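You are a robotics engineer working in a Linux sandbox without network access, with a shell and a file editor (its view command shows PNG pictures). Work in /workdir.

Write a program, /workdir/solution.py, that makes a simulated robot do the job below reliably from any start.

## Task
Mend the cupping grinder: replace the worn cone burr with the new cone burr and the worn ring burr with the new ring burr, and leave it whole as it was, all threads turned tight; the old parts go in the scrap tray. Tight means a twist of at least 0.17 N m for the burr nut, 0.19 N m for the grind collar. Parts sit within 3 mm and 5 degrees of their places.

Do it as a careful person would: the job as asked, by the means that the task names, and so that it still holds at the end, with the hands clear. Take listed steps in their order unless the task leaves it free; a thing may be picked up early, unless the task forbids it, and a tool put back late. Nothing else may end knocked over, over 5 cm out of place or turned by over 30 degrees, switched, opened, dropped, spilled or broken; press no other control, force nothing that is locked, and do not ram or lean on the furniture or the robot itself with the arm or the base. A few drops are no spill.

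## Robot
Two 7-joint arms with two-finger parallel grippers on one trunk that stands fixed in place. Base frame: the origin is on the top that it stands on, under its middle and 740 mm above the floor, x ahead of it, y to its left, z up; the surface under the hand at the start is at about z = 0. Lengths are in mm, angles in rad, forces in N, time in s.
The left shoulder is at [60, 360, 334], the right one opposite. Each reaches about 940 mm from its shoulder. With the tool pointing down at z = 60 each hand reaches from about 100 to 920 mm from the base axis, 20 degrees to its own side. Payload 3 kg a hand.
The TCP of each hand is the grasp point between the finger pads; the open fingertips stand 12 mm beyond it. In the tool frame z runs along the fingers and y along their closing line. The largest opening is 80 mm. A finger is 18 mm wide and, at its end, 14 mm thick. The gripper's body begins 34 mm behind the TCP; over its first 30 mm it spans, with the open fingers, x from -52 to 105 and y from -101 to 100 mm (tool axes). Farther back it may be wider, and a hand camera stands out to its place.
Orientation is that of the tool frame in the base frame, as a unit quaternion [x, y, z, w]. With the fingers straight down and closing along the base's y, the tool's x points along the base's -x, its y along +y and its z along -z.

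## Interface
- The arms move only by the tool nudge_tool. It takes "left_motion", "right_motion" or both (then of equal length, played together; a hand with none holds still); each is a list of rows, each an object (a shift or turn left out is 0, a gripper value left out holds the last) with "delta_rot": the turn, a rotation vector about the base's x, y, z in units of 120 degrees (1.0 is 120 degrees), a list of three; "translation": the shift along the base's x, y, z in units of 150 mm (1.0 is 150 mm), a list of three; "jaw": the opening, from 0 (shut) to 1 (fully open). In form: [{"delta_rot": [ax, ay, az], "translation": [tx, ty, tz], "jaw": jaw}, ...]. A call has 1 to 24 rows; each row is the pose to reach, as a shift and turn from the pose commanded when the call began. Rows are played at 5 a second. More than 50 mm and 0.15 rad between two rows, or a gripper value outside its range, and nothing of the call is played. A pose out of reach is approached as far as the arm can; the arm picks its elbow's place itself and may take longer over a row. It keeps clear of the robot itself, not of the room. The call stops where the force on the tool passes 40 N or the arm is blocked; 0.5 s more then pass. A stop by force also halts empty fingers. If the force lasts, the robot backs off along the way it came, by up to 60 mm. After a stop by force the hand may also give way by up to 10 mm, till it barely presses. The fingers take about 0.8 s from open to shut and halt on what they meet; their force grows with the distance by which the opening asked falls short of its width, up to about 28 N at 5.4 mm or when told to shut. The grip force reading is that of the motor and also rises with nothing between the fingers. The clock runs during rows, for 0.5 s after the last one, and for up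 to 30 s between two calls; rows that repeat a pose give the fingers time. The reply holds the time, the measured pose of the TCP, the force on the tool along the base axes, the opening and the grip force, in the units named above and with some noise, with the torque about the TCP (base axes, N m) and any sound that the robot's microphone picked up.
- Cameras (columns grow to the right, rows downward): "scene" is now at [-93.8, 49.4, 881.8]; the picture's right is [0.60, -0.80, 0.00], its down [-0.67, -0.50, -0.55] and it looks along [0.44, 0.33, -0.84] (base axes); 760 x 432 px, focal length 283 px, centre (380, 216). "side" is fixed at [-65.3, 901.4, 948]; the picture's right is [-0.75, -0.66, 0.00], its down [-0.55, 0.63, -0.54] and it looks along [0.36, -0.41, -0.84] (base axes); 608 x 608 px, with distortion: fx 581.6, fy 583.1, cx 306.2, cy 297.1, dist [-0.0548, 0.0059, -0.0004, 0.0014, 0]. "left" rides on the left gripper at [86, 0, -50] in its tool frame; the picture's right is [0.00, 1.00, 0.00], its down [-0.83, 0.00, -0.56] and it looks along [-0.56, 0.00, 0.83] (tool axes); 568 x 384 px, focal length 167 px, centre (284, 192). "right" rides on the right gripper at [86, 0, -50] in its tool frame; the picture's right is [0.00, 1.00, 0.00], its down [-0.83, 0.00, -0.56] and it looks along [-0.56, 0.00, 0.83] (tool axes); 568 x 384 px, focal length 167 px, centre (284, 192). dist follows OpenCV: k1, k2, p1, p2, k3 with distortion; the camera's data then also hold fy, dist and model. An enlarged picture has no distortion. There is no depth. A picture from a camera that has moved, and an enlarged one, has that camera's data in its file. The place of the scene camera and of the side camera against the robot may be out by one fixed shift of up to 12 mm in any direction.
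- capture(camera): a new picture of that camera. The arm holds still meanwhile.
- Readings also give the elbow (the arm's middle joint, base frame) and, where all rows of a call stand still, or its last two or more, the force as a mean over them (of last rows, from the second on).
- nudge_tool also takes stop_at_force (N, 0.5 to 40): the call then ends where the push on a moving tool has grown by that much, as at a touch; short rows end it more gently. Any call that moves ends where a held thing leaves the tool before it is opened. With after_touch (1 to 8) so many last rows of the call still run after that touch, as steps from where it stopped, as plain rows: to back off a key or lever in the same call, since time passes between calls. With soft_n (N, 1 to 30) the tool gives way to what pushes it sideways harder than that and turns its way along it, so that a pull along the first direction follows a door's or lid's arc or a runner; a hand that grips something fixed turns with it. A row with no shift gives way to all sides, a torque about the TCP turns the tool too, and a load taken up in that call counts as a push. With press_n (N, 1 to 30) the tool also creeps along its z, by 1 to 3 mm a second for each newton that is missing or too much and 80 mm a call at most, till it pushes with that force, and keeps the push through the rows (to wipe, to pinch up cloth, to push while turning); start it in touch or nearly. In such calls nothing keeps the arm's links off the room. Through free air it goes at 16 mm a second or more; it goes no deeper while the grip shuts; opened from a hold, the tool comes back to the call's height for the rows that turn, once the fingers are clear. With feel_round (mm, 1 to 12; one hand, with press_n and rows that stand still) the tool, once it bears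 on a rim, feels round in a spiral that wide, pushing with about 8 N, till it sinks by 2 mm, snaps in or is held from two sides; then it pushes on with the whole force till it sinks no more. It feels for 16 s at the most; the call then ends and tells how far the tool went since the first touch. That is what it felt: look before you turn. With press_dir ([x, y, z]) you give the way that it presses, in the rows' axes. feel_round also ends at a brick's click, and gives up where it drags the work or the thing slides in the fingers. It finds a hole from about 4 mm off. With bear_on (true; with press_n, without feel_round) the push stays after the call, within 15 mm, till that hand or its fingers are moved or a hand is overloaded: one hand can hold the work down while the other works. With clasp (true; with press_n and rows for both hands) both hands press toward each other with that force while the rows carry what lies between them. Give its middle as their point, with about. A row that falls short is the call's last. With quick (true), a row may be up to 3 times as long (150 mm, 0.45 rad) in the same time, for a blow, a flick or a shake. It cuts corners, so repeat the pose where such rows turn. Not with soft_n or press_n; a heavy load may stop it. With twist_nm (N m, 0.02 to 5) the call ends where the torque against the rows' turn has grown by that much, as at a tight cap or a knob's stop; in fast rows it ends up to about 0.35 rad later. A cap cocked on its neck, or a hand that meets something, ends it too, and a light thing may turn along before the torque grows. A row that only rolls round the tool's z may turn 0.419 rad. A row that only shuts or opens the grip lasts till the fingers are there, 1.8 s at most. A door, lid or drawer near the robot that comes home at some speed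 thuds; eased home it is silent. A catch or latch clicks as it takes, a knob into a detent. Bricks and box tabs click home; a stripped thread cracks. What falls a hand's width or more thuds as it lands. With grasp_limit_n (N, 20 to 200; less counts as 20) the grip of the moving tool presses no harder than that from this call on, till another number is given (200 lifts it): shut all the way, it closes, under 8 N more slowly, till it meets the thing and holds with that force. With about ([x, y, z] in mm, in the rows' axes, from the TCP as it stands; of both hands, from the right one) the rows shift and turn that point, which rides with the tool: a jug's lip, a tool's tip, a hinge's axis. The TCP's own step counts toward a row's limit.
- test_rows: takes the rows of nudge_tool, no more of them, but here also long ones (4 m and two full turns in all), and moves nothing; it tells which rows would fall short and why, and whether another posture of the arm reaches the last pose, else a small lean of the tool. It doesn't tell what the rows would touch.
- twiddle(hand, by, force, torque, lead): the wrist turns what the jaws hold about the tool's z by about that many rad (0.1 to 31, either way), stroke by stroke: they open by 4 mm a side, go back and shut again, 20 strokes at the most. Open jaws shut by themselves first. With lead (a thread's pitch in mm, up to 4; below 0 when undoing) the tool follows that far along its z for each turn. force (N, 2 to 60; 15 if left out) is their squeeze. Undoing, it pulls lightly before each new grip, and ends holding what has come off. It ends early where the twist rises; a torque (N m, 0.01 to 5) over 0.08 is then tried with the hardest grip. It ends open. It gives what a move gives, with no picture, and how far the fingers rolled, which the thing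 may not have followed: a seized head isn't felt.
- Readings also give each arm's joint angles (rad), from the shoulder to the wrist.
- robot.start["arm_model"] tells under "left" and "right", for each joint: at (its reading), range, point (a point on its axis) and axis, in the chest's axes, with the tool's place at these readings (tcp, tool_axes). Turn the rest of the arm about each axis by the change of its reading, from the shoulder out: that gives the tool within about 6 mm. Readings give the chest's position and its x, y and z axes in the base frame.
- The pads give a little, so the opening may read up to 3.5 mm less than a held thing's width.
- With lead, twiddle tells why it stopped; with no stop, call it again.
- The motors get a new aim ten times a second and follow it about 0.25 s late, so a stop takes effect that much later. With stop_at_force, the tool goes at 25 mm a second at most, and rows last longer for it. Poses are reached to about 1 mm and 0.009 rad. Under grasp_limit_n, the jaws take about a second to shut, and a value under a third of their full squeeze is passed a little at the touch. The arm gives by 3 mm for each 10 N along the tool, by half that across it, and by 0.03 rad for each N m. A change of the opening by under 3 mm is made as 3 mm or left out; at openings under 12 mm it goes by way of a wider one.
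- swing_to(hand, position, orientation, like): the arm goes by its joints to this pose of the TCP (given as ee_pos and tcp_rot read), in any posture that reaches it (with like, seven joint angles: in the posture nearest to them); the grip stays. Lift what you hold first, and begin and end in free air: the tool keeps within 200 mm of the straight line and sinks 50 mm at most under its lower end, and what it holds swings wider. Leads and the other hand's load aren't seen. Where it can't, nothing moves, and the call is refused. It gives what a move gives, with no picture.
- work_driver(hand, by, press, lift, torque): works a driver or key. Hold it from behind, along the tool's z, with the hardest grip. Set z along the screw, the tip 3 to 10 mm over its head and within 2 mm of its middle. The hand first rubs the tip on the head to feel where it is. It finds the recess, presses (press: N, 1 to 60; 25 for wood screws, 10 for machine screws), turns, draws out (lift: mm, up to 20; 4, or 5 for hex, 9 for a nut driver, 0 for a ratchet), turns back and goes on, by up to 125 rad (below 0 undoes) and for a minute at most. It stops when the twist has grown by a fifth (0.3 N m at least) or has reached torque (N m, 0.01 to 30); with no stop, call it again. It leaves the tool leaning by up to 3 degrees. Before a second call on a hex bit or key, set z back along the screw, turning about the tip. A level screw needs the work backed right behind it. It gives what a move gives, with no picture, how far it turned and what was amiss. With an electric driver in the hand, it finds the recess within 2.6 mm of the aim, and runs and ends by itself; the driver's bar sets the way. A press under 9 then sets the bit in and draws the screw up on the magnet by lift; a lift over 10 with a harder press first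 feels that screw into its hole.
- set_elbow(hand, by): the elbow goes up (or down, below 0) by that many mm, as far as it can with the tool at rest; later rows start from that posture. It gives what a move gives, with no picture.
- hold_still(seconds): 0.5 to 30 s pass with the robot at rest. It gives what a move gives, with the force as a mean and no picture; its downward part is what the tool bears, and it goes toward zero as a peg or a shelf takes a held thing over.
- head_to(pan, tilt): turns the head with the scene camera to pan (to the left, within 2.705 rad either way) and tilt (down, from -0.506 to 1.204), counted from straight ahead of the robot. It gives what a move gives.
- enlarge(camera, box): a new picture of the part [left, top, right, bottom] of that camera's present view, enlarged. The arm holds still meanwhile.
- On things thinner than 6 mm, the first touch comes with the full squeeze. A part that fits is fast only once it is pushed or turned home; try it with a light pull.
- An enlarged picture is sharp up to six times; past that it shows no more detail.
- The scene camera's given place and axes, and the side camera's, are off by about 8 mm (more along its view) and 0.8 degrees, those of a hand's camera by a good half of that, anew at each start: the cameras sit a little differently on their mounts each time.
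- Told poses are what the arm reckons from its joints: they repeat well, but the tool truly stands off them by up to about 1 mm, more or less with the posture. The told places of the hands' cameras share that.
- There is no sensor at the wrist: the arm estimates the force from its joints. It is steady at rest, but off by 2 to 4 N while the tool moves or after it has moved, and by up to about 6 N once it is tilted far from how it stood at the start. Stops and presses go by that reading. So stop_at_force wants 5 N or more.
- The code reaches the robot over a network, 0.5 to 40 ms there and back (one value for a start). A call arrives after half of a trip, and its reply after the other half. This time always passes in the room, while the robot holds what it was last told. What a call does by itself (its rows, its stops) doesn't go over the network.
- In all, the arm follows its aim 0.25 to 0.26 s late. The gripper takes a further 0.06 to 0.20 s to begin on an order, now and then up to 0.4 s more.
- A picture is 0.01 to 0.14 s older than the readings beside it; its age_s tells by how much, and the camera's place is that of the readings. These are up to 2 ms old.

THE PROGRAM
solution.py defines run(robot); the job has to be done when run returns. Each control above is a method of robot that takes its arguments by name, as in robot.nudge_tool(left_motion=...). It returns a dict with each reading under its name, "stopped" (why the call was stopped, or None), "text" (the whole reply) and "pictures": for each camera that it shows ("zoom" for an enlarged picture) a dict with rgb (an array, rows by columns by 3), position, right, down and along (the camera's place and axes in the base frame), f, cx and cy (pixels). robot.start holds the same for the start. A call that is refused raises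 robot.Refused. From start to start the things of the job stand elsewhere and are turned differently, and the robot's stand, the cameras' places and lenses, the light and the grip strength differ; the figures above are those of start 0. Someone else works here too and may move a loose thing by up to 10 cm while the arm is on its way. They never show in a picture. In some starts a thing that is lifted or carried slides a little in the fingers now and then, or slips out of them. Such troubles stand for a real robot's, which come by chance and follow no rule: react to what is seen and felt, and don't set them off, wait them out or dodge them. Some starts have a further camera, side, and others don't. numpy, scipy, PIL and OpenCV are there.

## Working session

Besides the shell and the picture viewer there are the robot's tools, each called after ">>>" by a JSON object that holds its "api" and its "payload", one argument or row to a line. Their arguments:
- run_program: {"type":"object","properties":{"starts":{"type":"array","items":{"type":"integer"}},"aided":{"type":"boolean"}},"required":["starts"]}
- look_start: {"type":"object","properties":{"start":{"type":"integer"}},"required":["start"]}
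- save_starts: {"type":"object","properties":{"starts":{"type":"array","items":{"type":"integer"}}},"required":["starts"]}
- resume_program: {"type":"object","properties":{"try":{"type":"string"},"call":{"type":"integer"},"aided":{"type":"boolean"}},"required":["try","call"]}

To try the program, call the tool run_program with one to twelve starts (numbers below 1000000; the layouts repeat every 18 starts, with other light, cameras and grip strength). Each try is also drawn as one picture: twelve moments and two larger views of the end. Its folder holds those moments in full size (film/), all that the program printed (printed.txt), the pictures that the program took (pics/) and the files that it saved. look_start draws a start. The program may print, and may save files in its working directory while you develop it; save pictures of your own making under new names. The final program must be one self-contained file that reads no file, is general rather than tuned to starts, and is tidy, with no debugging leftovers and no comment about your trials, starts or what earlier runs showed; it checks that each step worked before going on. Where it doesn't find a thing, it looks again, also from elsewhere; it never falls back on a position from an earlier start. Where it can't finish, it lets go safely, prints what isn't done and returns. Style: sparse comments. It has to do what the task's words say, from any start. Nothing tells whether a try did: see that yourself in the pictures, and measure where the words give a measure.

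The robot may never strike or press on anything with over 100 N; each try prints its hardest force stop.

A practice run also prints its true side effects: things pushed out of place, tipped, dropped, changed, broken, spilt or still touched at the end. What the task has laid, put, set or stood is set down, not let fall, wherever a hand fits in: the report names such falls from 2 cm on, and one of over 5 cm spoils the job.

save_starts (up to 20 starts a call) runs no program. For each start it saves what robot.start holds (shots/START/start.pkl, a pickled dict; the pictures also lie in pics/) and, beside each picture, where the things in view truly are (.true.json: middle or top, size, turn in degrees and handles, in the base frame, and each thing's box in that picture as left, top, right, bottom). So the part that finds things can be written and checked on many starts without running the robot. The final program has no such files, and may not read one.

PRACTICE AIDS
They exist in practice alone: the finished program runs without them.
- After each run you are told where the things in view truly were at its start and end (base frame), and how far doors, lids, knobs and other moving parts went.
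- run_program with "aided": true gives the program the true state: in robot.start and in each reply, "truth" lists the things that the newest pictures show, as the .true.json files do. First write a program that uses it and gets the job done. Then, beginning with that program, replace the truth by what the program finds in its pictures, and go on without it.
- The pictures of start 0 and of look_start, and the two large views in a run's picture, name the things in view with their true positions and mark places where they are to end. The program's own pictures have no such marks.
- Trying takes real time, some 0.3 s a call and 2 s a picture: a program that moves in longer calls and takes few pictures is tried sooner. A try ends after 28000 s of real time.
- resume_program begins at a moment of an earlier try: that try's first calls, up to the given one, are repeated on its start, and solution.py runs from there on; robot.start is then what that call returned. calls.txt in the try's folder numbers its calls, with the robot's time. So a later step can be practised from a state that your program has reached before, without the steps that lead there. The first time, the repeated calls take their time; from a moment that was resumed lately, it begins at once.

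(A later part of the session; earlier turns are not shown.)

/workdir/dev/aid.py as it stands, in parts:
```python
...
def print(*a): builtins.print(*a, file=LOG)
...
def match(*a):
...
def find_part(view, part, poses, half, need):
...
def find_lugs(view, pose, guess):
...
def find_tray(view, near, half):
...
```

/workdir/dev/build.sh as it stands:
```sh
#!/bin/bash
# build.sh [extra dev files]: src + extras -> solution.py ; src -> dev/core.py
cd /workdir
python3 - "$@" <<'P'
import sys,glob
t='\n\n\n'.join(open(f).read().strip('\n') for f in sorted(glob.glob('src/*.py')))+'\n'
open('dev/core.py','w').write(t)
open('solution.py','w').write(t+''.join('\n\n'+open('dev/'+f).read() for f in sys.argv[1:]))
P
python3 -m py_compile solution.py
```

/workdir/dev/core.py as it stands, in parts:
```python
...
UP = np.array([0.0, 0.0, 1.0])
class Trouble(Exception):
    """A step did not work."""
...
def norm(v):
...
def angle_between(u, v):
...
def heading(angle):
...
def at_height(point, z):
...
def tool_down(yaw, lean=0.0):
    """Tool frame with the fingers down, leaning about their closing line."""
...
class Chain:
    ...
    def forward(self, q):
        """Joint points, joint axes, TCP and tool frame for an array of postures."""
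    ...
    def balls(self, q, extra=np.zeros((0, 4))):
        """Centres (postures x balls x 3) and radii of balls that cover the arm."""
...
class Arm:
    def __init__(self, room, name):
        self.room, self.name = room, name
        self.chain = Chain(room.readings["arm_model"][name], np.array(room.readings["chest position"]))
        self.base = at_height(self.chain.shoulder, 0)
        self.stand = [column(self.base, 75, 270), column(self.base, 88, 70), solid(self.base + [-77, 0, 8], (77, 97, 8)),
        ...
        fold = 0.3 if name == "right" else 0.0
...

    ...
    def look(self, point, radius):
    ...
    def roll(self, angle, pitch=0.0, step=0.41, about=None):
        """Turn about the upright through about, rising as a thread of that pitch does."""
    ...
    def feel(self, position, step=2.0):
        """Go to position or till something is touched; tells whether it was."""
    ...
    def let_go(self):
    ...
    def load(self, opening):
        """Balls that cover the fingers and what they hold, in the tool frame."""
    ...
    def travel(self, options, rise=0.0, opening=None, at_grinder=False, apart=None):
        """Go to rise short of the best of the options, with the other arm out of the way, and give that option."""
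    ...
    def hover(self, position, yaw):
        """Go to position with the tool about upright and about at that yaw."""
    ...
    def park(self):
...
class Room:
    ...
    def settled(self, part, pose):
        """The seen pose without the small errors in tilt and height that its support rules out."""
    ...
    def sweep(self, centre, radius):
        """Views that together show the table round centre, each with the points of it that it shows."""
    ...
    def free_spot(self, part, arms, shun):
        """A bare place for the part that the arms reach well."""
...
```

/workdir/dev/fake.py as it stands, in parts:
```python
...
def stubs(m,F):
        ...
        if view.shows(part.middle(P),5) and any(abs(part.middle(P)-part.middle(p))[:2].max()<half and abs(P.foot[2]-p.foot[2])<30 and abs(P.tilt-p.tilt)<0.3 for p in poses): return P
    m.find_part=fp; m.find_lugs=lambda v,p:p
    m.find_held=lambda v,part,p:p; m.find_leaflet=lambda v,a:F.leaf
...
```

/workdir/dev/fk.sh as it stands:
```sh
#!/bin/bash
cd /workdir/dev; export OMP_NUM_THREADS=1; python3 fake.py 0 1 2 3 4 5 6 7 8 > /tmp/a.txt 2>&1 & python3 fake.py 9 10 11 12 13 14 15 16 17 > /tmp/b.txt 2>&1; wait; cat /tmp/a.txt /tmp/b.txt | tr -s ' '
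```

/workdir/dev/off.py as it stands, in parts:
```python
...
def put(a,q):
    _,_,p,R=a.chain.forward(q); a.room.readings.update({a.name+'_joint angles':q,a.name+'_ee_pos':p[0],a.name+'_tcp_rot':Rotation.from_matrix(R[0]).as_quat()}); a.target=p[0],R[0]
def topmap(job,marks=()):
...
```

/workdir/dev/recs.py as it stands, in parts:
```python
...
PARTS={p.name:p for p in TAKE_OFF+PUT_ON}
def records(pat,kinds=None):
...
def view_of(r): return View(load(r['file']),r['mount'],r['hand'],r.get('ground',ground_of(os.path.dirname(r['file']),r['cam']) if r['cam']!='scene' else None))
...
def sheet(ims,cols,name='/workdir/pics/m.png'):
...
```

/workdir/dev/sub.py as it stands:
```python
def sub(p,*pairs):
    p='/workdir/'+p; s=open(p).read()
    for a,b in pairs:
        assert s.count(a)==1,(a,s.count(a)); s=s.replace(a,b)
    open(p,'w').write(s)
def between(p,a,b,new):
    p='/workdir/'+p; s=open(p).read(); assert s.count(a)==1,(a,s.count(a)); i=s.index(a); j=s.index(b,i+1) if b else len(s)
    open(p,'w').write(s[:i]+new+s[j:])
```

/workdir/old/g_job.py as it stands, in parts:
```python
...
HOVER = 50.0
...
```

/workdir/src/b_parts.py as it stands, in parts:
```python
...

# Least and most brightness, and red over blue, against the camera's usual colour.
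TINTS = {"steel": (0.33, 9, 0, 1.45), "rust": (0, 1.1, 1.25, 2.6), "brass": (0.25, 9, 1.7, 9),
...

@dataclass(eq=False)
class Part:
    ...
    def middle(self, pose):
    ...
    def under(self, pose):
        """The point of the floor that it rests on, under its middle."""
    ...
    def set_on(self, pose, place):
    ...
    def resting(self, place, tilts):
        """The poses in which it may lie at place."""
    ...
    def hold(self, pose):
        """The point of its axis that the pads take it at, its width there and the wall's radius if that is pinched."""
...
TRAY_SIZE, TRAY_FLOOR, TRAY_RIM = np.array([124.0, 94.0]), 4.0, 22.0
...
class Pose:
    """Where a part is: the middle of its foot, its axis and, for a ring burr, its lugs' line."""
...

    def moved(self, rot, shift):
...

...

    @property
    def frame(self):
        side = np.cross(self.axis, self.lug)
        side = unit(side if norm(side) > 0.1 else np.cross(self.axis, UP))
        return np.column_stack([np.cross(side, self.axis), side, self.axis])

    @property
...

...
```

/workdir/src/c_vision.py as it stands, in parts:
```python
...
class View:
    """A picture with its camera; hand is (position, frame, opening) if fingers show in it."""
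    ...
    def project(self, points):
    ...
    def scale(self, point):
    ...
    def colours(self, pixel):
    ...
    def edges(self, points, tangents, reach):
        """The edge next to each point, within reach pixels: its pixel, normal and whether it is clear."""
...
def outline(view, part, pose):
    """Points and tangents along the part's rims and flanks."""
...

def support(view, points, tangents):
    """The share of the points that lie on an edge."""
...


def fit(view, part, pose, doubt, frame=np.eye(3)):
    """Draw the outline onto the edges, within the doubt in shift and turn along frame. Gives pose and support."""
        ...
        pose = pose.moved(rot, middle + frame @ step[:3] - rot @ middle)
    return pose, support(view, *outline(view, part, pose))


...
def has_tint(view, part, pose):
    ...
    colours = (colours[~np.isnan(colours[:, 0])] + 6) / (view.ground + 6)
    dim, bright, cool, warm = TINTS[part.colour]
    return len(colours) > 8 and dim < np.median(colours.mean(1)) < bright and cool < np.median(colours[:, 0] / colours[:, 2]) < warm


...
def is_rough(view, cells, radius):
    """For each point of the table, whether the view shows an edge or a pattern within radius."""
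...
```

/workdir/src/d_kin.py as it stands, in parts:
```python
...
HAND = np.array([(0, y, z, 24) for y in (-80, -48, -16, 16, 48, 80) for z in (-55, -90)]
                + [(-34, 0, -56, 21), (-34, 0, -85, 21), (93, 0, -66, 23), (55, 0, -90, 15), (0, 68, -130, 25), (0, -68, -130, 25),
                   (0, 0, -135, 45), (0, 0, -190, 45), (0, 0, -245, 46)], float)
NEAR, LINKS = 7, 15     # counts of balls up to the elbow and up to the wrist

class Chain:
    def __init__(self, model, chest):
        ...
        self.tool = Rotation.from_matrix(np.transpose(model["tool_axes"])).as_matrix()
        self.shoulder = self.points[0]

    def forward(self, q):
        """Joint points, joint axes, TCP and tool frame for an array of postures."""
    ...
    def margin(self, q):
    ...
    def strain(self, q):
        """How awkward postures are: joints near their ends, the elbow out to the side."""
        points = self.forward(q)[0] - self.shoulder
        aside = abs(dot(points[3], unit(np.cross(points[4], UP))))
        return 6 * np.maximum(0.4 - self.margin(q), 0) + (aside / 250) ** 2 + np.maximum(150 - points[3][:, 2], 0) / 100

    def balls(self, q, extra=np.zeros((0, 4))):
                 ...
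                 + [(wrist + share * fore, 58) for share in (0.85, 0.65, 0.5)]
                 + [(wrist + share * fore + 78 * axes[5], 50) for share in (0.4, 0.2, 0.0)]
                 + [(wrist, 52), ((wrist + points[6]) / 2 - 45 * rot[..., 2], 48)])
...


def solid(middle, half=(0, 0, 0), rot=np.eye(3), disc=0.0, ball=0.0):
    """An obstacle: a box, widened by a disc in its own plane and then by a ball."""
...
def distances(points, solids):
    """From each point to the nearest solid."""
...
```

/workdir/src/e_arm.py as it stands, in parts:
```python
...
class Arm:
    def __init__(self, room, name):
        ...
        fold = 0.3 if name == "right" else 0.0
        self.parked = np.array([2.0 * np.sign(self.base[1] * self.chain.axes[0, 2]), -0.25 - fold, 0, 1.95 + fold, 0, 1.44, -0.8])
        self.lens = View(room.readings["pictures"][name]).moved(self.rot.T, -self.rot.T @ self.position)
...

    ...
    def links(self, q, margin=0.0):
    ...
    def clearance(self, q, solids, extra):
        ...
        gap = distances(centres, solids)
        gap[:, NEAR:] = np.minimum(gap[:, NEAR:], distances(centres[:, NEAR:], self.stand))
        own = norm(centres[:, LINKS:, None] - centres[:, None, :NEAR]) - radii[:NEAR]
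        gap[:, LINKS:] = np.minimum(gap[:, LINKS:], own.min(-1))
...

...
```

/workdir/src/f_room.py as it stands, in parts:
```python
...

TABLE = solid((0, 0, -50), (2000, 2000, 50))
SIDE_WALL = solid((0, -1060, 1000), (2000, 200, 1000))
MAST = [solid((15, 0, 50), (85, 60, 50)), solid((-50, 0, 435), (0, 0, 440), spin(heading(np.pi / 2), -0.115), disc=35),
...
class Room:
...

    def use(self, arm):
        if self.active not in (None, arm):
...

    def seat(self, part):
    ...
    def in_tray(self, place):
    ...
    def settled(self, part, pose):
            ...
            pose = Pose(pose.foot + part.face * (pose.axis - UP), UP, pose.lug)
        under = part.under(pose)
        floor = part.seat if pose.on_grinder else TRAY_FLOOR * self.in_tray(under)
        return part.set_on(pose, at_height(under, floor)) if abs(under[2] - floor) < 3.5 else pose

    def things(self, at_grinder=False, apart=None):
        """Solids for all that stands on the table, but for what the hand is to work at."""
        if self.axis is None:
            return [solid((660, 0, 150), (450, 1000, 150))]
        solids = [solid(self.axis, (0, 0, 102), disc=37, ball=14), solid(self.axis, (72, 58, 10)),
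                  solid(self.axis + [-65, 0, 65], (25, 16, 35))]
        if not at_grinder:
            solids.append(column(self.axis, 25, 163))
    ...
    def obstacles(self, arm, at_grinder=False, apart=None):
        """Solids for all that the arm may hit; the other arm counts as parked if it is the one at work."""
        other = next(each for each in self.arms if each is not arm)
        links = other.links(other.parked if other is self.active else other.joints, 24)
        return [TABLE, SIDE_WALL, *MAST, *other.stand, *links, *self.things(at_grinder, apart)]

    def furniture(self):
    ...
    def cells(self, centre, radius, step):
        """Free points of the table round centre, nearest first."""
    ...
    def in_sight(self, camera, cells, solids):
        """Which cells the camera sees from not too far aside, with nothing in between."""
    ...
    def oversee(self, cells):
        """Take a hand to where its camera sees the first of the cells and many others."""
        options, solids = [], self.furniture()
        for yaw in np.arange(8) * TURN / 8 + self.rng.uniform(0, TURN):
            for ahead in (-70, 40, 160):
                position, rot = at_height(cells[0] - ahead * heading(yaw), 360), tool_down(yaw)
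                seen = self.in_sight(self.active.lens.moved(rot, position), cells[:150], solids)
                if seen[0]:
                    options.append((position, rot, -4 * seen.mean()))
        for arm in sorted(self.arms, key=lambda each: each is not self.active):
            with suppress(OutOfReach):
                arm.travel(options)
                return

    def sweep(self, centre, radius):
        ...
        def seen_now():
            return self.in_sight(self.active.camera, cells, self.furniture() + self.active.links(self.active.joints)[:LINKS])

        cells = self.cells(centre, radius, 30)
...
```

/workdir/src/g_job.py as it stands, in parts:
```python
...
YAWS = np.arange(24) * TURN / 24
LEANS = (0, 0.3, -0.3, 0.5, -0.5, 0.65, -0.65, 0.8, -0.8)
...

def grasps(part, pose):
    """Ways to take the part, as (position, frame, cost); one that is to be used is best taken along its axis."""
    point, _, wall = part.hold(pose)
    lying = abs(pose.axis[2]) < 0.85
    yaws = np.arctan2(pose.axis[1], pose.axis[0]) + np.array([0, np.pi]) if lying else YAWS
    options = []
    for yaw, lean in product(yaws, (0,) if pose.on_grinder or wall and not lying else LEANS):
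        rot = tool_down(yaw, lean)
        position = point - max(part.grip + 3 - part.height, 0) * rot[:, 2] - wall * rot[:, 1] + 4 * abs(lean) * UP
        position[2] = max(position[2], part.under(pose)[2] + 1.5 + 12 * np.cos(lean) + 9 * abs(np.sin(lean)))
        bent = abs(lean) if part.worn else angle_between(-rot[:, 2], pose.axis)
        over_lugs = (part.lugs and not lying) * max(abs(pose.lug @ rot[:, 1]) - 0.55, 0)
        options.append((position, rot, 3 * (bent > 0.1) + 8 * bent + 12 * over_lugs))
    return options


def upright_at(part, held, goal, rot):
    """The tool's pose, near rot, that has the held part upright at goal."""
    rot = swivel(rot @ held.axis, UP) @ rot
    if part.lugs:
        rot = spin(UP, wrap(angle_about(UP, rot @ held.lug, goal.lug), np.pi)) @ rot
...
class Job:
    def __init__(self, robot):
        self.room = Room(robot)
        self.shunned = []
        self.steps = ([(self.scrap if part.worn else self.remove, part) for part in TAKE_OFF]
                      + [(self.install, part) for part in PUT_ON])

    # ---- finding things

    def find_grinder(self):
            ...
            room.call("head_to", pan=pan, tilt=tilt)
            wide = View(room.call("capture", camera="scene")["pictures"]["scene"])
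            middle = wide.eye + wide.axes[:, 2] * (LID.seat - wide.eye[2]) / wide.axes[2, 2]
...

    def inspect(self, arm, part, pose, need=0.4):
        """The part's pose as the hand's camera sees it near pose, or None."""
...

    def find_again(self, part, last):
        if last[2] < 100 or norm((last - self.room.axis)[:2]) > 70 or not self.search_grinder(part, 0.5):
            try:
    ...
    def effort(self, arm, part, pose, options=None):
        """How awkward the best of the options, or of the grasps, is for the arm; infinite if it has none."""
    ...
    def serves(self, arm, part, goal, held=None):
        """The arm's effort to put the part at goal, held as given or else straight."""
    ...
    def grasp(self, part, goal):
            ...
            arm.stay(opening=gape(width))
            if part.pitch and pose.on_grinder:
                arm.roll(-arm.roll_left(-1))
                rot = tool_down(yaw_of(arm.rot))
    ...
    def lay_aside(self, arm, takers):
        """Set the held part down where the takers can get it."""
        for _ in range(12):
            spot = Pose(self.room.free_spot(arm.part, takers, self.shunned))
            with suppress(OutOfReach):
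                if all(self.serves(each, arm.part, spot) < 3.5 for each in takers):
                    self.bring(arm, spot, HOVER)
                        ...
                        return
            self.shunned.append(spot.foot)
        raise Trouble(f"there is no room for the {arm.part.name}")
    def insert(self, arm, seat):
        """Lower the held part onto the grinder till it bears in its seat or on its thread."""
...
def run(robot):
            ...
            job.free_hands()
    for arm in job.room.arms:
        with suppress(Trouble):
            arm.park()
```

View /workdir/runs/027_start63/pics/074_zoom.png

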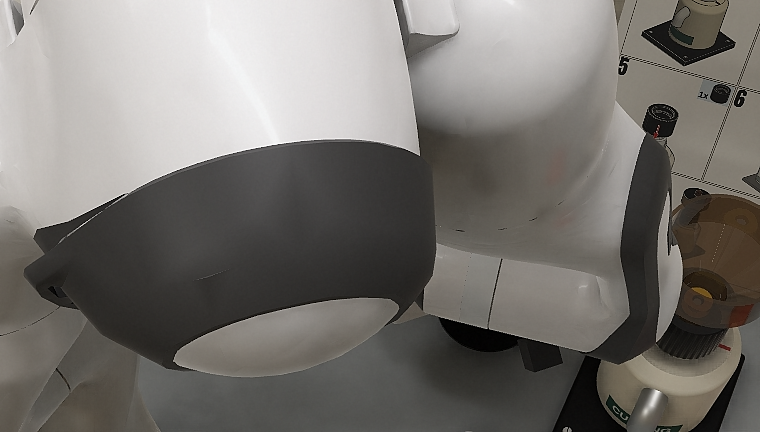

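View /workdir/runs/027_start63/pics/075_side.png

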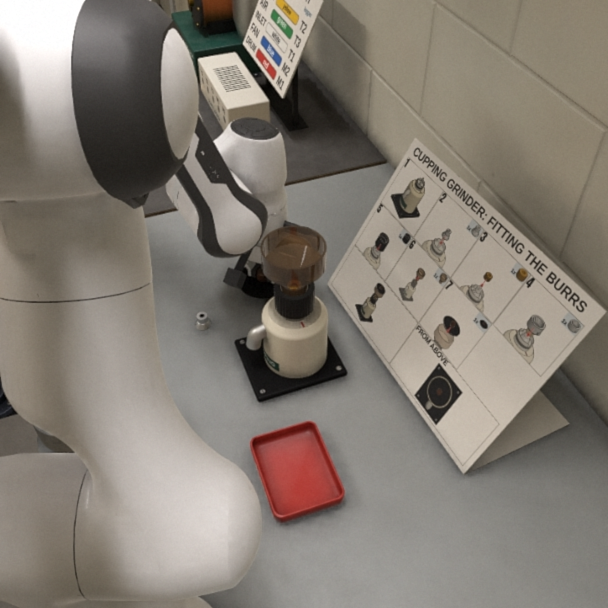

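```bash
cd /workdir/dev; cat > t_fore2.py <<'E'
from off import *
ims=[]
for f in sorted(glob.glob('/workdir/shots/*/start.pkl')):
    s=pickle.load(open(f,'rb')); m=s['arm_model']
    out=[]
    for h in ('left','right'):
        ch=Chain(m[h],np.array(s['chest position'])); ax=ch.forward(np.array([0,0,0,1.57,0,1.57,0]))[1][:,0]
        out.append(str(np.round(ax).astype(int).tolist()).replace(' ',''))
    print(f.split('/')[3],out, 'side' in s['pictures'])
def show(pic,ch,qs):
    v=View(pic); im=pic['rgb'].copy()
    for c_,q in zip(ch,qs):
        c,rad=c_.balls(np.array(q))
        for k,(x,y) in enumerate(zip(c[0],rad)):
            if 7<=k<15 or k>=len(rad)-3: cv2.circle(im,tuple(int(t) for t in v.project(x)),int(y*v.scale(x)),(255,0,0) if 10<=k<13 else (0,200,0),1)
    return im
S=pickle.load(open('/workdir/runs/026_start63/states.pkl','rb'))[0]['start']
ch=[Chain(S['arm_model'][h],np.array(S['chest position'])) for h in ('left','right')]
ims.append(show(load('/workdir/runs/027_start63/pics/075_side.png'),ch,[[1.702, 0.374, -0.866, 2.733, 1.066, 0.325, 0.611],[-1.927, -0.55, -0.054, 2.248, -0.03, 1.443, -0.77]]))
ims.append(show(S['pictures']['side'],ch,[S[h+'_joint angles'] for h in ('left','right')]))
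s=pickle.load(open('/workdir/shots/0/start.pkl','rb')); ch=[Chain(s['arm_model'][h],np.array(s['chest position'])) for h in ('left','right')]
ims.append(show(s['pictures']['side'],ch,[s[h+'_joint angles'] for h in ('left','right')]))
ims.append(show(s['pictures']['scene'],ch,[s[h+'_joint angles'] for h in ('left','right')]))
sheet(ims,2)
E
python3 t_fore2.py | sort -k2 | awk '{$1="";print}' | uniq -c
```

```text
     38  ['[[0,0,-1],[0,1,0],[0,0,-1],[0,1,0],[-1,0,0],[0,1,0],[0,0,1]]', '[[0,0,1],[0,1,0],[0,0,1],[0,1,0],[1,0,0],[0,1,0],[0,0,-1]]'] True
```

View /workdir/pics/m.png

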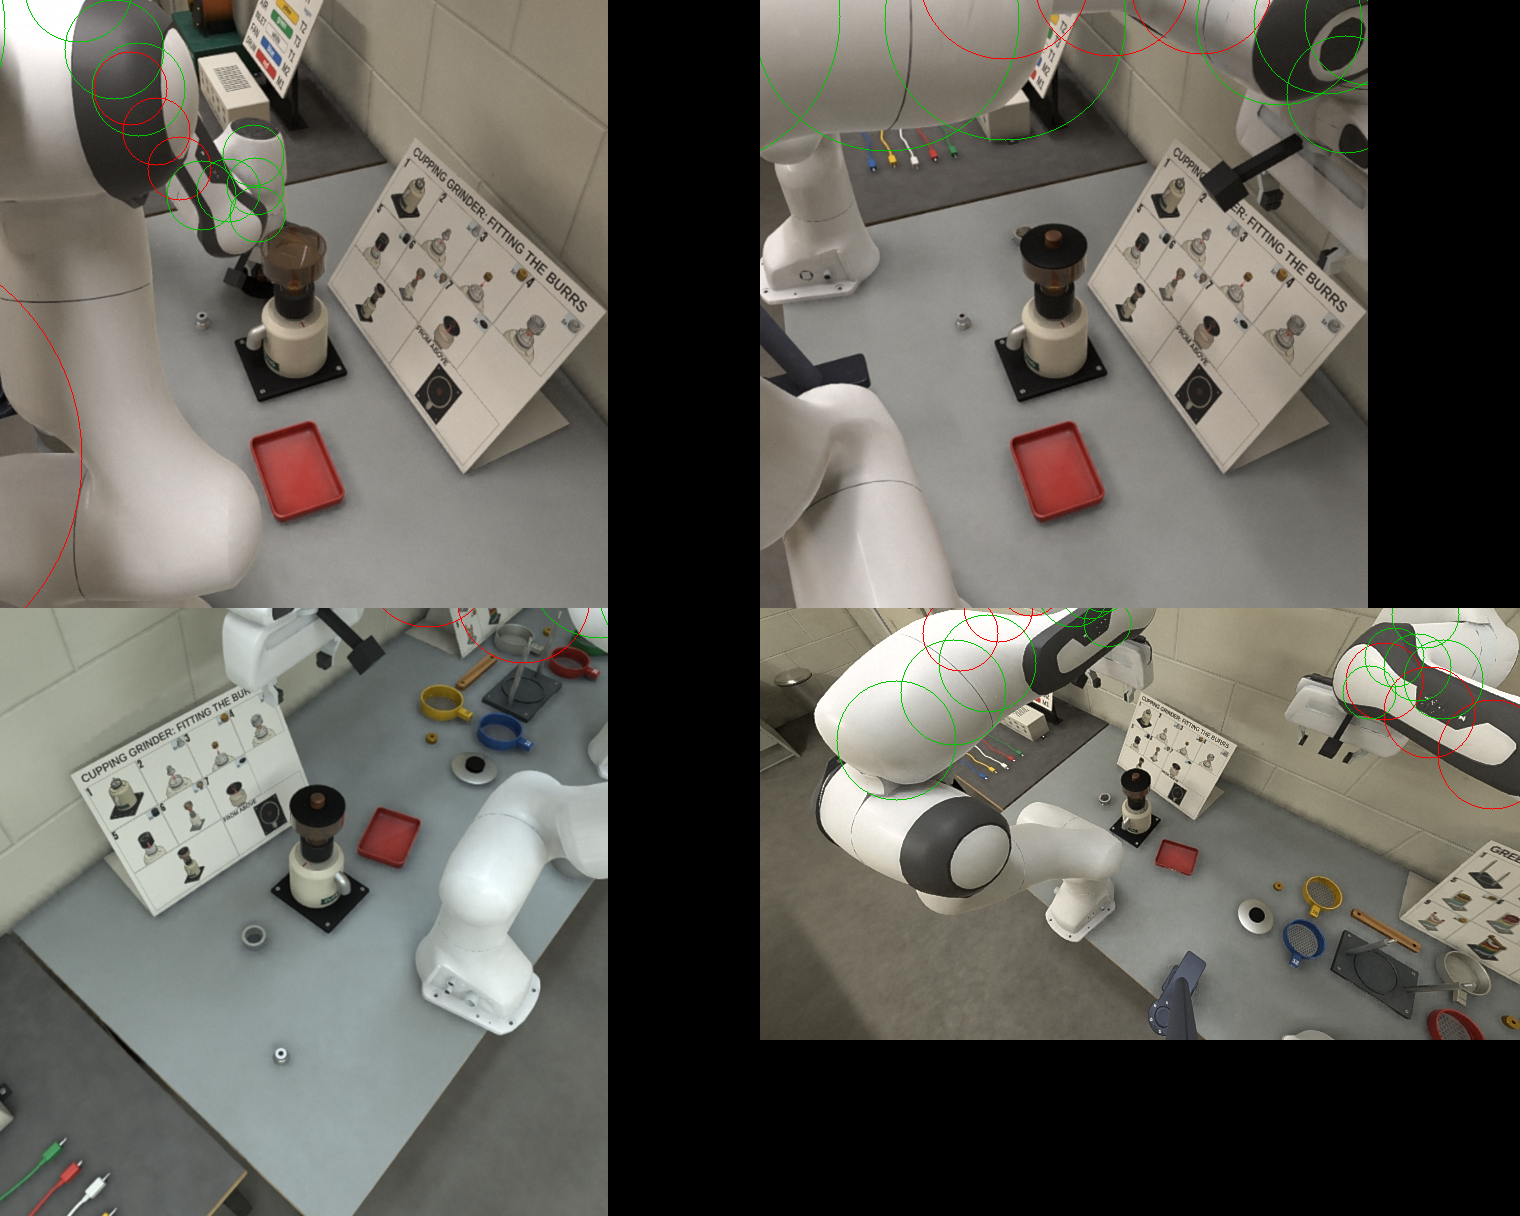

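```bash
cd /workdir/dev; cat > /tmp/ed.py <<'E'
import sys; sys.path.insert(0,'/workdir/dev')
from sub import *
between('src/b_parts.py','# Least and most brightness','@dataclass(eq=False)','''# Least and most (brightness, red over green, green over blue) against the camera's usual colour.
TINTS = {"steel": ((0.33, 0.80, 0.70), (9.0, 1.17, 1.25)), "rust": ((0.10, 1.13, 1.04), (0.95, 1.65, 1.55)),
         "brass": ((0.22, 1.08, 1.55), (9.0, 1.55, 9.00)), "black": ((0.00, 0.85, 0.80), (0.45, 1.17, 1.22)),
         "dark": ((0.00, 0.93, 0.82), (0.7, 1.45, 1.40)), "amber": ((0.22, 1.01, 0.97), (1.20, 1.50, 1.50))}


''')
sub('src/b_parts.py',('''    @property
    def on_grinder(self):''','''    @property
    def askew(self):
        return np.sin(self.tilt) > 0.14

    @property
    def on_grinder(self):'''))
between('src/c_vision.py','def support(','def fit(','''def support(view, part, pose):
    """The share of the part's outline that lies on an edge; where its lines run together they count once."""
    points, tangents = outline(view, part, pose)
    if len(points) < 8:
        return 0.0
    scale, pixel = view.scale(points[0]), view.project(points)
    slack = max(1.0, 0.3 * scale)
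    edge, _, clear = view.edges(points, tangents, slack)
    crowd = KDTree(pixel).query_ball_point(pixel, 0.12 * part.size * scale, return_length=True)
    return float(np.average(clear * np.exp(-(norm(edge - pixel) / slack) ** 2), weights=1 / crowd))


''')
sub('src/c_vision.py',('support(view, *outline(view, part, pose))','support(view, part, pose)'),
('''    dim, bright, cool, warm = TINTS[part.colour]
    return len(colours) > 8 and dim < np.median(colours.mean(1)) < bright and cool < np.median(colours[:, 0] / colours[:, 2]) < warm
''','''    if len(colours) <= 8:
        return False
    tint = np.median(np.column_stack([colours.mean(1), colours[:, :2] / colours[:, 1:]]), 0)
    least, most = TINTS[part.colour]
    return ((tint > least) & (tint < most)).all()
'''))
sub('src/d_kin.py',('''        self.shoulder = self.points[0]
''','''        self.shoulder = self.points[0]
        self.mirror = np.sign(self.axes[0, 2])      # the two arms are mirror images
'''),('78 * axes[5]','78 * self.mirror * axes[5]'),
('''joints near their ends, the elbow out to the side."""''','''joints near their ends, the upper arm twisted, the elbow out to the side or low."""'''),
('''        return 6 * np.maximum(0.4 - self.margin(q), 0) + (aside / 250) ** 2 + np.maximum(150 - points[3][:, 2], 0) / 100
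''','''        return (6 * np.maximum(0.4 - self.margin(q), 0) + (q[:, 2] / 1.4) ** 2
                + (aside / 250) ** 2 + np.maximum(150 - points[3][:, 2], 0) / 100)
'''),('''NEAR, LINKS = 7, 15     # counts of balls up to the elbow and up to the wrist''','''NEAR, LINKS, BODY = 7, 15, 15 + len(HAND)   # counts of balls up to the elbow, the wrist and the fingers'''))
sub('src/e_arm.py',('np.sign(self.base[1] * self.chain.axes[0, 2])','np.sign(self.base[1]) * self.chain.mirror'),
('''        gap[:, NEAR:] = np.minimum(gap[:, NEAR:], distances(centres[:, NEAR:], self.stand))
''','''        gap[:, :BODY] = np.minimum(gap[:, :BODY], centres[:, :BODY, 2])
        gap[:, NEAR:] = np.minimum(gap[:, NEAR:], distances(centres[:, NEAR:], self.stand))
'''))
sub('src/f_room.py',('TABLE = solid((0, 0, -50), (2000, 2000, 50))\n',''),('[TABLE, SIDE_WALL,','[SIDE_WALL,'),
('''        other = next(each for each in self.arms if each is not arm)
        links''','''        other = self.other(arm)
        links'''),
('''    def use(self, arm):''','''    def other(self, arm):
        return next(each for each in self.arms if each is not arm)

    def use(self, arm):'''),
('''        under = part.under(pose)
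        floor = part.seat if pose.on_grinder else TRAY_FLOOR * self.in_tray(under)
        return part.set_on(pose, at_height(under, floor)) if abs(under[2] - floor) < 3.5 else pose
''','''        under = part.under(pose)
        floor = part.seat if pose.on_grinder else TRAY_FLOOR * self.in_tray(under)
        if abs(under[2] - floor) > 3.5 or pose.on_grinder and pose.askew:
            return pose
        if pose.on_grinder and self.slots is not None:
            pose = Pose(pose.foot, pose.axis, self.slots)
        return part.set_on(pose, at_height(under, floor))

    def on_thread(self, part, pose):
        return part.pitch and pose.on_grinder and not pose.askew and norm(pose.foot - self.seat(part).foot) < 20
'''),
('''        options, solids = [], self.furniture()
        for yaw in np.arange(8) * TURN / 8 + self.rng.uniform(0, TURN):
            for ahead in (-70, 40, 160):
                position, rot = at_height(cells[0] - ahead * heading(yaw), 360), tool_down(yaw)
                seen = self.in_sight(self.active.lens.moved(rot, position), cells[:150], solids)
                if seen[0]:
                    options.append((position, rot, -4 * seen.mean()))
        for arm in sorted(self.arms, key=lambda each: each is not self.active):
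            with suppress(OutOfReach):
''','''        for arm in (self.active, self.other(self.active)):
            options, solids = [], self.obstacles(arm) + arm.stand
            for yaw, ahead in product(np.arange(8) * TURN / 8 + self.rng.uniform(0, TURN), (-70, 40, 160)):
                position, rot = at_height(cells[0] - ahead * heading(yaw), 360), tool_down(yaw)
                seen = self.in_sight(arm.lens.moved(rot, position), cells[:150], solids)
                if seen[0]:
                    options.append((position, rot, -4 * seen.mean()))
            with suppress(OutOfReach):
'''),
('''            return self.in_sight(self.active.camera, cells, self.furniture() + self.active.links(self.active.joints)[:LINKS])
''','''            arm = self.active
            return self.in_sight(arm.camera, cells, self.obstacles(arm) + arm.stand + arm.links(arm.joints)[:LINKS])
'''))
E
python3 /tmp/ed.py; grep -n -B3 -A25 'nut_stays' /workdir/runs/026_start58/log.txt | grep -B12 -A6 STOP | cut -c1-260
```

```text
399-  #345 t=500 l n2 d=[0.0 0.0 0.0] rz=0.00 jaw=36 p=[356.0 99.9 164.4] yaw=-2.49 tilt=0.00 F=[0.1 -1.0 0.9] Tz=-0.05 o=36.0 g=0 m=0.30  
400-  #346 t=503 l n9 d=[0.0 0.0 0.0] rz=3.50 p=[356.6 99.5 164.2] yaw=1.02 tilt=0.00 F=[0.6 -2.5 -0.5] Tz=0.02 o=36.0 g=0 m=0.30  
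401-  #347 t=504 l n1 d=[0.0 0.0 0.5] rz=0.00 p=[356.2 99.2 164.1] yaw=1.01 tilt=0.00 F=[0.8 -2.7 -0.4] Tz=0.02 o=36.0 g=0 m=0.30  
402-  #348 t=505 l n2 d=[0.0 0.0 0.0] rz=0.00 jaw=0 p=[355.9 99.4 164.2] yaw=1.02 tilt=0.00 F=[-2.1 -1.1 2.2] Tz=0.00 o=22.0 g=45 m=0.30  
403-  #349 t=506 l n1 d=[0.0 0.0 0.0] rz=-0.13 p=[356.2 99.9 164.2] yaw=0.90 tilt=0.01 F=[-5.2 -0.1 1.9] Tz=0.27 o=21.7 g=45 m=0.30  
404-  #350 t=506 l n1 d=[0.0 0.0 0.0] rz=-0.13 p=[355.8 99.4 164.3] yaw=0.77 tilt=0.00 F=[-2.2 -1.7 0.2] Tz=0.22 o=22.0 g=45 m=0.30  
405-  #351 t=507 l n1 d=[0.0 0.0 0.0] rz=-0.13 p=[356.1 99.8 164.3] yaw=0.63 tilt=0.00 F=[-2.6 1.5 -0.4] Tz=0.35 o=22.0 g=45 m=0.30  
406-  #352 t=508 l n1 d=[0.0 0.0 0.0] rz=-0.13 p=[355.9 99.7 164.3] yaw=0.50 tilt=0.00 F=[-2.7 0.6 -0.1] Tz=0.06 o=22.0 g=45 m=0.30  
407-  #353 t=508 l n1 d=[0.0 0.0 0.0] rz=-0.13 p=[356.2 99.9 164.2] yaw=0.37 tilt=0.00 F=[-2.0 0.9 -0.8] Tz=0.27 o=21.7 g=45 m=0.30  
408-  #354 t=509 l n1 d=[0.0 0.0 0.0] rz=-0.13 p=[355.9 99.8 164.2] yaw=0.25 tilt=0.00 F=[-3.8 -0.1 0.2] Tz=0.27 o=22.0 g=46 m=0.30  
409-  #355 t=510 l n1 d=[0.0 0.0 0.0] rz=-0.13 p=[356.5 100.1 164.1] yaw=0.11 tilt=0.00 F=[0.3 1.3 -0.1] Tz=0.04 o=22.0 g=45 m=0.30  
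410-  #356 t=511 l n1 d=[0.0 0.0 0.0] rz=-0.13 p=[356.1 100.1 164.2] yaw=-0.02 tilt=0.01 F=[0.0 2.6 0.0] Tz=0.08 o=22.0 g=45 m=0.30  
411-  #357 t=513 l n9 d=[0.0 0.0 -0.5] rz=-2.46 p=[355.8 99.6 164.2] yaw=-2.30 tilt=0.00 F=[-2.4 2.9 2.3] Tz=0.15 o=21.7 g=45 m=0.29 STOP stopped in row 9 (left hand): the force on the tool passed its limit at 40 N (the readings are from after the stop); the 
412:   nut_stays True
413-  #358 t=514 l n2 d=[0.0 0.0 0.0] rz=0.00 jaw=36 p=[355.9 99.5 164.3] yaw=-2.31 tilt=0.00 F=[0.4 0.3 -0.7] Tz=-0.03 o=35.7 g=0 m=0.29  
414-  #359 t=516 l n9 d=[0.0 0.0 0.0] rz=3.32 p=[356.3 99.8 164.1] yaw=1.03 tilt=0.00 F=[0.6 -1.9 -0.3] Tz=-0.06 o=35.7 g=0 m=0.30  
415-  #360 t=517 l n1 d=[0.6 -0.2 0.3] rz=0.00 p=[356.2 99.7 164.0] yaw=1.02 tilt=0.00 F=[0.8 -1.5 -0.1] Tz=-0.05 o=35.7 g=0 m=0.30  
416-  #361 t=518 l n2 d=[0.0 0.0 0.0] rz=0.00 jaw=0 p=[356.1 99.7 165.1] yaw=1.02 tilt=0.00 F=[-0.3 -0.5 0.1] Tz=-0.04 o=22.0 g=45 m=0.30  
417-  #362 t=519 l n1 d=[0.0 0.0 0.0] rz=-0.13 p=[356.1 99.8 165.3] yaw=0.90 tilt=0.00 F=[-2.7 1.3 3.3] Tz=0.10 o=21.7 g=45 m=0.30  
```

```bash
cd /workdir/dev; cat > /tmp/ed.py <<'E'
import sys; sys.path.insert(0,'/workdir/dev')
from sub import *
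between('src/g_job.py','def grasps(','def upright_at(','''def grasps(part, pose):
    """Ways to take the part, as (position, frame, cost); one that is to be used is best taken along its axis."""
    point, _, wall = part.hold(pose)
    if pose.askew:
        yaw, along = np.arctan2(pose.axis[1], pose.axis[0]), min(pose.tilt, 0.8)
        stances = product((yaw, yaw + np.pi), (*LEANS, along, -along))
    else:
        stances = product(YAWS, (0,) if pose.on_grinder or wall else LEANS)
    options = []
    for yaw, lean in stances:
        rot = tool_down(yaw, lean)
        position = point - max(part.grip + 3 - part.height, 0) * rot[:, 2] - wall * rot[:, 1] + 4 * abs(lean) * UP
        position[2] = max(position[2], part.under(pose)[2] + 1.5 + 12 * np.cos(lean) + 9 * abs(np.sin(lean)))
        bent = abs(lean) if part.worn else angle_between(-rot[:, 2], pose.axis)
        over_lugs = (part.lugs and not pose.askew) * max(abs(pose.lug @ rot[:, 1]) - 0.55, 0)
        options.append((position, rot, 3 * (bent > 0.1) + 8 * bent + 12 * over_lugs))
    return options


''')
between('src/g_job.py','    def inspect(','    def find_again(','''    def inspect(self, arm, part, pose):
        """The part's pose as the hand's camera sees it near pose, or None."""
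        view = arm.look(part.middle(pose), part.size + 18)
        rests = [] if pose.on_grinder else part.resting(part.under(pose), part.rests)
        seen = find_part(view, part, [pose], 18, 0.4)
        if seen is None or support(view, part, seen) < 0.7:
            seen = find_part(view, part, rests, 18, max(support(view, part, seen) if seen else 0, 0.45)) or seen
        if seen and part.lugs and seen.tilt < 0.3:
            seen = find_lugs(view, seen, pose.lug)
        return seen and self.room.settled(part, seen)

    def confirm(self, part, pose):
        """Tells whether the part also shows at pose from near and from another side, and notes it if so."""
        room, before = self.room, self.room.active.rot
        room.poses[part] = pose
        options = [(position, rot, cost + 3 * rot[:, 0] @ before[:, 0]) for position, rot, cost in grasps(part, pose)]
        for arm in sorted(room.arms, key=lambda each: self.effort(each, part, pose) + 3 * (each is not room.active)):
            with suppress(OutOfReach):
                arm.travel(options, HOVER + 20, None, pose.on_grinder, part)
                seen = self.inspect(arm, part, pose)
                if seen and norm(part.middle(seen) - part.middle(pose)) < 14 and abs(seen.tilt - pose.tilt) < 0.35:
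                    room.poses[part] = seen
                    return True
                break
        del room.poses[part]
        return False

    def pick_out(self, view, part, cells, tilts):
        """The part's pose if it is on one of the cells; what looks like it is checked enlarged."""
        rough = is_rough(view, cells, 22)
        poses = [pose for cell, shows in zip(cells, rough) for pose in part.resting(cell, tilts if shows else (0,))]
        for _ in range(3):
            found = find_part(view, part, poses, 18, 0.3)
            seen = found and self.inspect(self.room.active, part, found)
            if seen or not found:
                return seen
            poses = [pose for pose in poses if norm(part.middle(pose) - part.middle(found)) > 35]
        return None

    def search(self, parts, centre, upright=False):
        """Look over the table, from ever new places, till the parts and the tray are known."""
        room = self.room
        for part in parts:
            room.poses.pop(part, None)
        for radius, leaning in ((470, ()), (470, ()), (750, (0.35, 0.7))):
            for view, cells in room.sweep(centre, radius):
                room.tray = room.tray or find_tray(view, cells.mean(0), 330)
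                found = {part: self.pick_out(view, part, cells, (0,) if upright and not leaning else part.rests + leaning)
                         for part in parts if part not in room.poses}
                for part, pose in found.items():
                    if pose:
                        self.confirm(part, pose)
                if room.tray and all(part in room.poses for part in parts):
                    return
        raise Trouble("not found: " + (", ".join(part.name for part in parts if part not in room.poses) or "scrap tray"))

    def search_grinder(self, part, need):
        """Tells whether the part is seen on the grinder, in its seat or cocked."""
        room, arm = self.room, self.room.active
        room.poses.pop(part, None)
        heights = np.arange(part.seat - 6, part.entry + 4, 5)
        poses = [pose for z in heights for pose in part.resting(at_height(room.axis, z), (0, 0.25, 0.5, 0.8, 1.2, 1.57))]
        for yaw in (0, 2.1, -2.1):
            with suppress(OutOfReach):
                arm.hover(at_height(room.axis, part.entry + part.grip + 50), yaw)
                seen = find_part(arm.look(at_height(room.axis, part.entry), part.size + 35), part, poses, 24, need)
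                if seen and seen.on_grinder and self.confirm(part, seen):
                    return True
        return False

''')
sub('src/g_job.py',('''            if part.pitch and pose.on_grinder:
                arm.roll(-arm''','''            if self.room.on_thread(part, pose):
                arm.roll(-arm'''),('''        if part.pitch and pose.on_grinder:
            self.unscrew''','''        if room.on_thread(part, pose):
            self.unscrew'''),
('''self.search_grinder(part, 0.5):''','''self.search_grinder(part, 0.45):'''),
('''        self.shunned = []
''',''),
('''        for _ in range(12):
            spot = Pose(self.room.free_spot(arm.part, takers, self.shunned))
            with suppress(OutOfReach):
                if all(self.serves(each, arm.part, spot) < 3.5 for each in takers):''','''        shunned = []
        for tries in range(16):
            spot = Pose(self.room.free_spot(arm.part, takers, shunned))
            with suppress(OutOfReach):
                if all(self.serves(each, arm.part, spot) < 2.5 + tries / 2 for each in takers):'''),
('self.shunned.append(spot.foot)','shunned.append(spot.foot)'),
('''    for arm in job.room.arms:
        with suppress(Trouble):
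            arm.park()''','''    for arm in sorted(job.room.arms, key=lambda each: each is not job.room.active):
        with suppress(Trouble):
            if arm.part:
                arm.feel(at_height(arm.position, 0), 15)
                arm.let_go()
            arm.park()'''))
E
python3 /tmp/ed.py; ./build.sh aid.py; sed -i 's/m.find_part=fp; m.find_lugs=lambda v,p:p/m.find_part=fp; m.find_lugs=lambda v,p,g:p; m.support=lambda *a:1/' fake.py; time ./fk.sh
```

```text
0 OK t=635 calls=433 swings=96 cpu=35 survey t=86 lr lid:l [516 100] hopper:r [216 60] collar:l [376 40] ring:l [306 225] nut:l [416 280] cone:l [328 178] cone:l nut:l ring:l collar:l hopper:r lid:l
1 OK t=601 calls=421 swings=85 cpu=34 survey t=73 lr lid:r [ 446 -190] hopper:r [ 326 -110] collar:r [146 110] ring:l [ 219 -201] nut:l [186 -70] cone:l [ 252 -242] cone:r nut:rF ring:r collar:r hopper:r lid:r
2 OK t=639 calls=441 swings=92 cpu=39 survey t=75 lr lid:r [326 270] hopper:r [ 386 -330] collar:r [146 110] ring:r [ 286 -208] nut:r [326 -70] cone:r [ 296 -157] cone:r nut:r ring:rL0.3 [266 170] ring:r collar:r hopper:l lid:lF
3 OK t=590 calls=412 swings=76 cpu=33 survey t=75 lr lid:r [ 466 -210] hopper:r [ 406 -330] collar:r [306 270] ring:r [ 278 -205] nut:r [326 -70] cone:r [ 301 -159] cone:r nut:r ring:r collar:r hopper:r lid:r
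4 OK t=595 calls=419 swings=84 cpu=35 survey t=77 lr lid:r [ 536 -200] hopper:r [216 -60] collar:r [176 120] ring:l [ 350 -178] nut:l [436 280] cone:l [ 329 -226] cone:l nut:l ring:r collar:r hopper:r lid:r
5 OK t=657 calls=467 swings=103 cpu=34 survey t=93 lr lid:l [236 -80] hopper:l [396 460] collar:l [396 -60] ring:l [ 388 -216] nut:l [396 260] cone:l [ 404 -265] cone:r nut:r ring:lL0.3F [396 260] ring:r collar:r hopper:l lid:l
6 OK t=611 calls=423 swings=88 cpu=32 survey t=84 lr lid:l [396 260] hopper:l [ 396 -260] collar:l [516 360] ring:l [ 211 -181] nut:l [ 336 -140] cone:l [ 229 -229] cone:lF nut:l ring:l collar:l hopper:l lid:r
7 OK t=606 calls=420 swings=84 cpu=34 survey t=76 lr lid:r [ 416 -140] hopper:r [216 -40] collar:r [176 120] ring:r [ 227 -194] nut:r [336 -40] cone:l [ 217 -245] cone:lF nut:l ring:r collar:r hopper:r lid:r
8 OK t=602 calls=419 swings=83 cpu=35 survey t=74 lr lid:r [426 230] hopper:r [ 306 -110] collar:r [146 130] ring:l [ 203 -231] nut:l [186 -70] cone:l [ 162 -266] cone:r nut:rF ring:r collar:r hopper:r lid:r
9 OK t=600 calls=415 swings=80 cpu=29 survey t=72 lr lid:r [356 160] hopper:r [ 416 -360] collar:r [ 416 -220] ring:l [ 277 -173] nut:l [196 -60] cone:l [ 283 -225] cone:lF nut:l ring:r collar:r hopper:r lid:r
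10 OK t=599 calls=417 swings=80 cpu=32 survey t=71 lr lid:r [316 260] hopper:r [ 496 -320] collar:r [176 0] ring:l [ 338 -204] nut:l [ 176 -120] cone:l [ 318 -156] cone:l nut:l ring:lF collar:l hopper:l lid:lF
11 OK t=648 calls=455 swings=95 cpu=35 survey t=95 lr lid:r [236 20] hopper:r [176 140] collar:r [356 60] ring:r [421 -55] nut:r [ 276 -100] cone:r [ 412 -106] cone:lF nut:l ring:lL0.3F [416 400] ring:l collar:r hopper:r lid:r
12 OK t=597 calls=417 swings=82 cpu=32 survey t=75 lr lid:r [316 160] hopper:r [196 80] collar:r [ 376 -140] ring:l [ 297 -230] nut:l [ 196 -100] cone:l [ 265 -271] cone:l nut:l ring:r collar:r hopper:r lid:r
13 OK t=716 calls=480 swings=129 cpu=53 survey t=90 lr lid:l [ 256 -110] hopper:l [ 316 -290] collar:r [256 190] ring:l [ 153 -236] nut:r [ 436 -250] cone:l [ 123 -193] cone:lF nut:r ring:rL0.3 [ 436 -270] ring:r collar:r hopper:l lid:l
14 OK t=601 calls=414 swings=78 cpu=31 survey t=70 lr lid:r [416 210] hopper:r [196 -50] collar:r [176 110] ring:l [ 342 -209] nut:l [536 290] cone:l [ 373 -250] cone:lF nut:l ring:lF collar:r hopper:r lid:r
15 OK t=629 calls=446 swings=94 cpu=34 survey t=81 lr lid:l [416 300] hopper:l [536 440] collar:l [216 -40] ring:l [ 291 -177] nut:l [396 -60] cone:l [ 283 -228] cone:r nut:r ring:lL0.3F [396 -60] ring:l collar:l hopper:l lid:l
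16 OK t=746 calls=501 swings=130 cpu=53 survey t=123 lr lid:r [326 -10] hopper:r [186 10] collar:r [446 -10] ring:r [253 165] nut:r [346 230] cone:r [243 114] cone:lF [346 130] cone:r nut:r ring:l [346 130] ring:r collar:r hopper:r lid:r
17 OK t=608 calls=427 swings=87 cpu=33 survey t=76 lr lid:r [306 -10] hopper:r [ 386 -210] collar:r [186 30] ring:r [ 239 -173] nut:r [326 270] cone:r [ 257 -125] cone:r nut:r ring:r collar:r hopper:r lid:r
real	5m34.765s
user	10m44.976s
sys	0m0.458s
```

```bash
cd /workdir/dev; cat > t_re.py <<'E'
from recs import *
import multiprocessing as mp
def one(r):
    part=PARTS[r['part']]; v=view_of(r); poses=[Pose(*p) for p in r['poses']]
    pose,s=match(v,part,poses,r['half'],(3,3,2,0.03,0.03,0.1),np.eye(3))
    t=r['t'] or r['known'].get(r['part']); c=np.array(t['centre'],float) if t else None
    there=t is not None and min(norm(part.middle(p)-c) for p in poses)<r['half']+12
    ok=pose is not None and t is not None and norm(part.middle(pose)-c)<(8 if r['cal'] else 16) and abs(np.degrees(pose.tilt)-t['tilt'])<15
    return r['run'][-2:],r['n'],r['part'],len(poses),there,ok,round(s,2),round(r['s'],2),pose and round(np.degrees(pose.tilt)),round(v.scale(poses[0].foot),1),r['t'] is not None,poses[0].on_grinder
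if __name__=='__main__':
    R=[r for r in records(sys.argv[1],['part']) if r['poses'] and r['cam']!='scene' and r['half']==18 and r['need']>0.3]
    with mp.Pool(2) as P: out=P.map(one,R,4)
    pickle.dump(out,open('/tmp/re.pkl','wb'))
    for name in PARTS:
        for g in (False,True):
            a=[o[6] for o in out if o[2]==name and o[5] and o[11]==g]
            if a: print(name,'grinder' if g else 'table',len(a),np.percentile(a,[0,10,50]))
    print('missed'); [print(o) for o in out if o[4] and o[10] and (not o[5] or o[6]<0.5)]
    print('false'); [print(o) for o in out if not o[5] and o[6]>0.4 and not (o[4] and o[10])]
E
time OMP_NUM_THREADS=1 python3 t_re.py '026*'
```

```text
hopper lid table 18 [0.82 0.86 0.89]
hopper lid grinder 17 [0.85 0.88 0.91]
bean hopper table 17 [0.52 0.55 0.58]
bean hopper grinder 17 [0.51 0.53 0.57]
grind collar table 15 [0.57 0.59 0.65]
grind collar grinder 17 [0.47 0.49 0.54]
worn ring burr table 10 [0.83 0.85 0.86]
worn ring burr grinder 20 [0.52 0.55 0.59]
burr nut table 20 [0.84 0.86 0.9 ]
burr nut grinder 20 [0.8  0.81 0.83]
worn cone burr table 10 [0.73 0.81 0.89]
worn cone burr grinder 10 [0.72 0.72 0.77]
new cone burr table 38 [0.63 0.74 0.85]
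new cone burr grinder 10 [0.76 0.77 0.79]
new ring burr table 46 [0.58 0.77 0.81]
new ring burr grinder 161 [0.53 0.56 0.6 ]
missed
('54', 139, 'grind collar', 1, np.True_, np.True_, 0.48, 0.51, 1, np.float64(3.2), True, np.True_)
('54', 188, 'worn ring burr', 1, np.True_, False, 0, 0, None, np.float64(4.3), True, np.True_)
('54', 190, 'worn ring burr', 1, np.True_, False, 0, 0, None, np.float64(4.3), True, np.True_)
('54', 237, 'worn cone burr', 1, np.True_, np.False_, 0.39, 0.39, 1, np.float64(5.0), True, np.True_)
('58', 498, 'grind collar', 1, np.True_, np.True_, 0.49, 0.5, 1, np.float64(3.2), True, np.True_)
('59', 79, 'grind collar', 1, np.True_, np.True_, 0.49, 0.56, 1, np.float64(3.2), True, np.True_)
('69', 86, 'grind collar', 1, np.True_, np.True_, 0.47, 0.5, 1, np.float64(3.2), True, np.True_)
false
('54', 60, 'new cone burr', 35, np.False_, np.False_, 0.41, 0.42, 105, np.float64(2.1), True, np.False_)
('54', 65, 'new cone burr', 35, np.False_, np.False_, 0.41, 0.41, 105, np.float64(2.5), True, np.False_)
('54', 73, 'new cone burr', 35, np.False_, np.False_, 0.41, 0.46, 106, np.float64(3.3), True, np.False_)
('54', 77, 'new cone burr', 35, np.False_, np.False_, 0.42, 0.48, 105, np.float64(2.1), True, np.False_)
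('54', 78, 'new cone burr', 35, np.False_, np.False_, 0.43, 0.43, 105, np.float64(2.0), True, np.False_)
('54', 186, 'grind collar', 35, np.False_, np.False_, 0.49, 0.69, 85, np.float64(2.7), True, np.False_)
('59', 368, 'new ring burr', 35, np.False_, np.False_, 0.46, 0.58, 89, np.float64(2.4), True, np.False_)
('59', 372, 'new ring burr', 35, np.False_, np.False_, 0.44, 0.47, 90, np.float64(2.2), True, np.False_)
('59', 380, 'new ring burr', 35, np.False_, np.False_, 0.48, 0.69, 90, np.float64(4.5), True, np.False_)
('59', 382, 'new ring burr', 35, np.False_, np.False_, 0.46, 0.68, 90, np.float64(4.5), True, np.False_)
('65', 376, 'new ring burr', 35, np.False_, np.False_, 0.41, 0.68, 93, np.float64(2.2), True, np.False_)
('65', 384, 'new ring burr', 35, np.False_, np.False_, 0.47, 0.66, 90, np.float64(1.8), True, np.False_)
('70', 49, 'new cone burr', 35, np.False_, np.False_, 0.41, 0.34, 105, np.float64(2.3), True, np.False_)
('70', 78, 'new cone burr', 35, np.False_, np.False_, 0.51, 0.57, 105, np.float64(2.3), True, np.False_)
real	0m51.829s
user	1m40.930s
sys	0m0.646s
```

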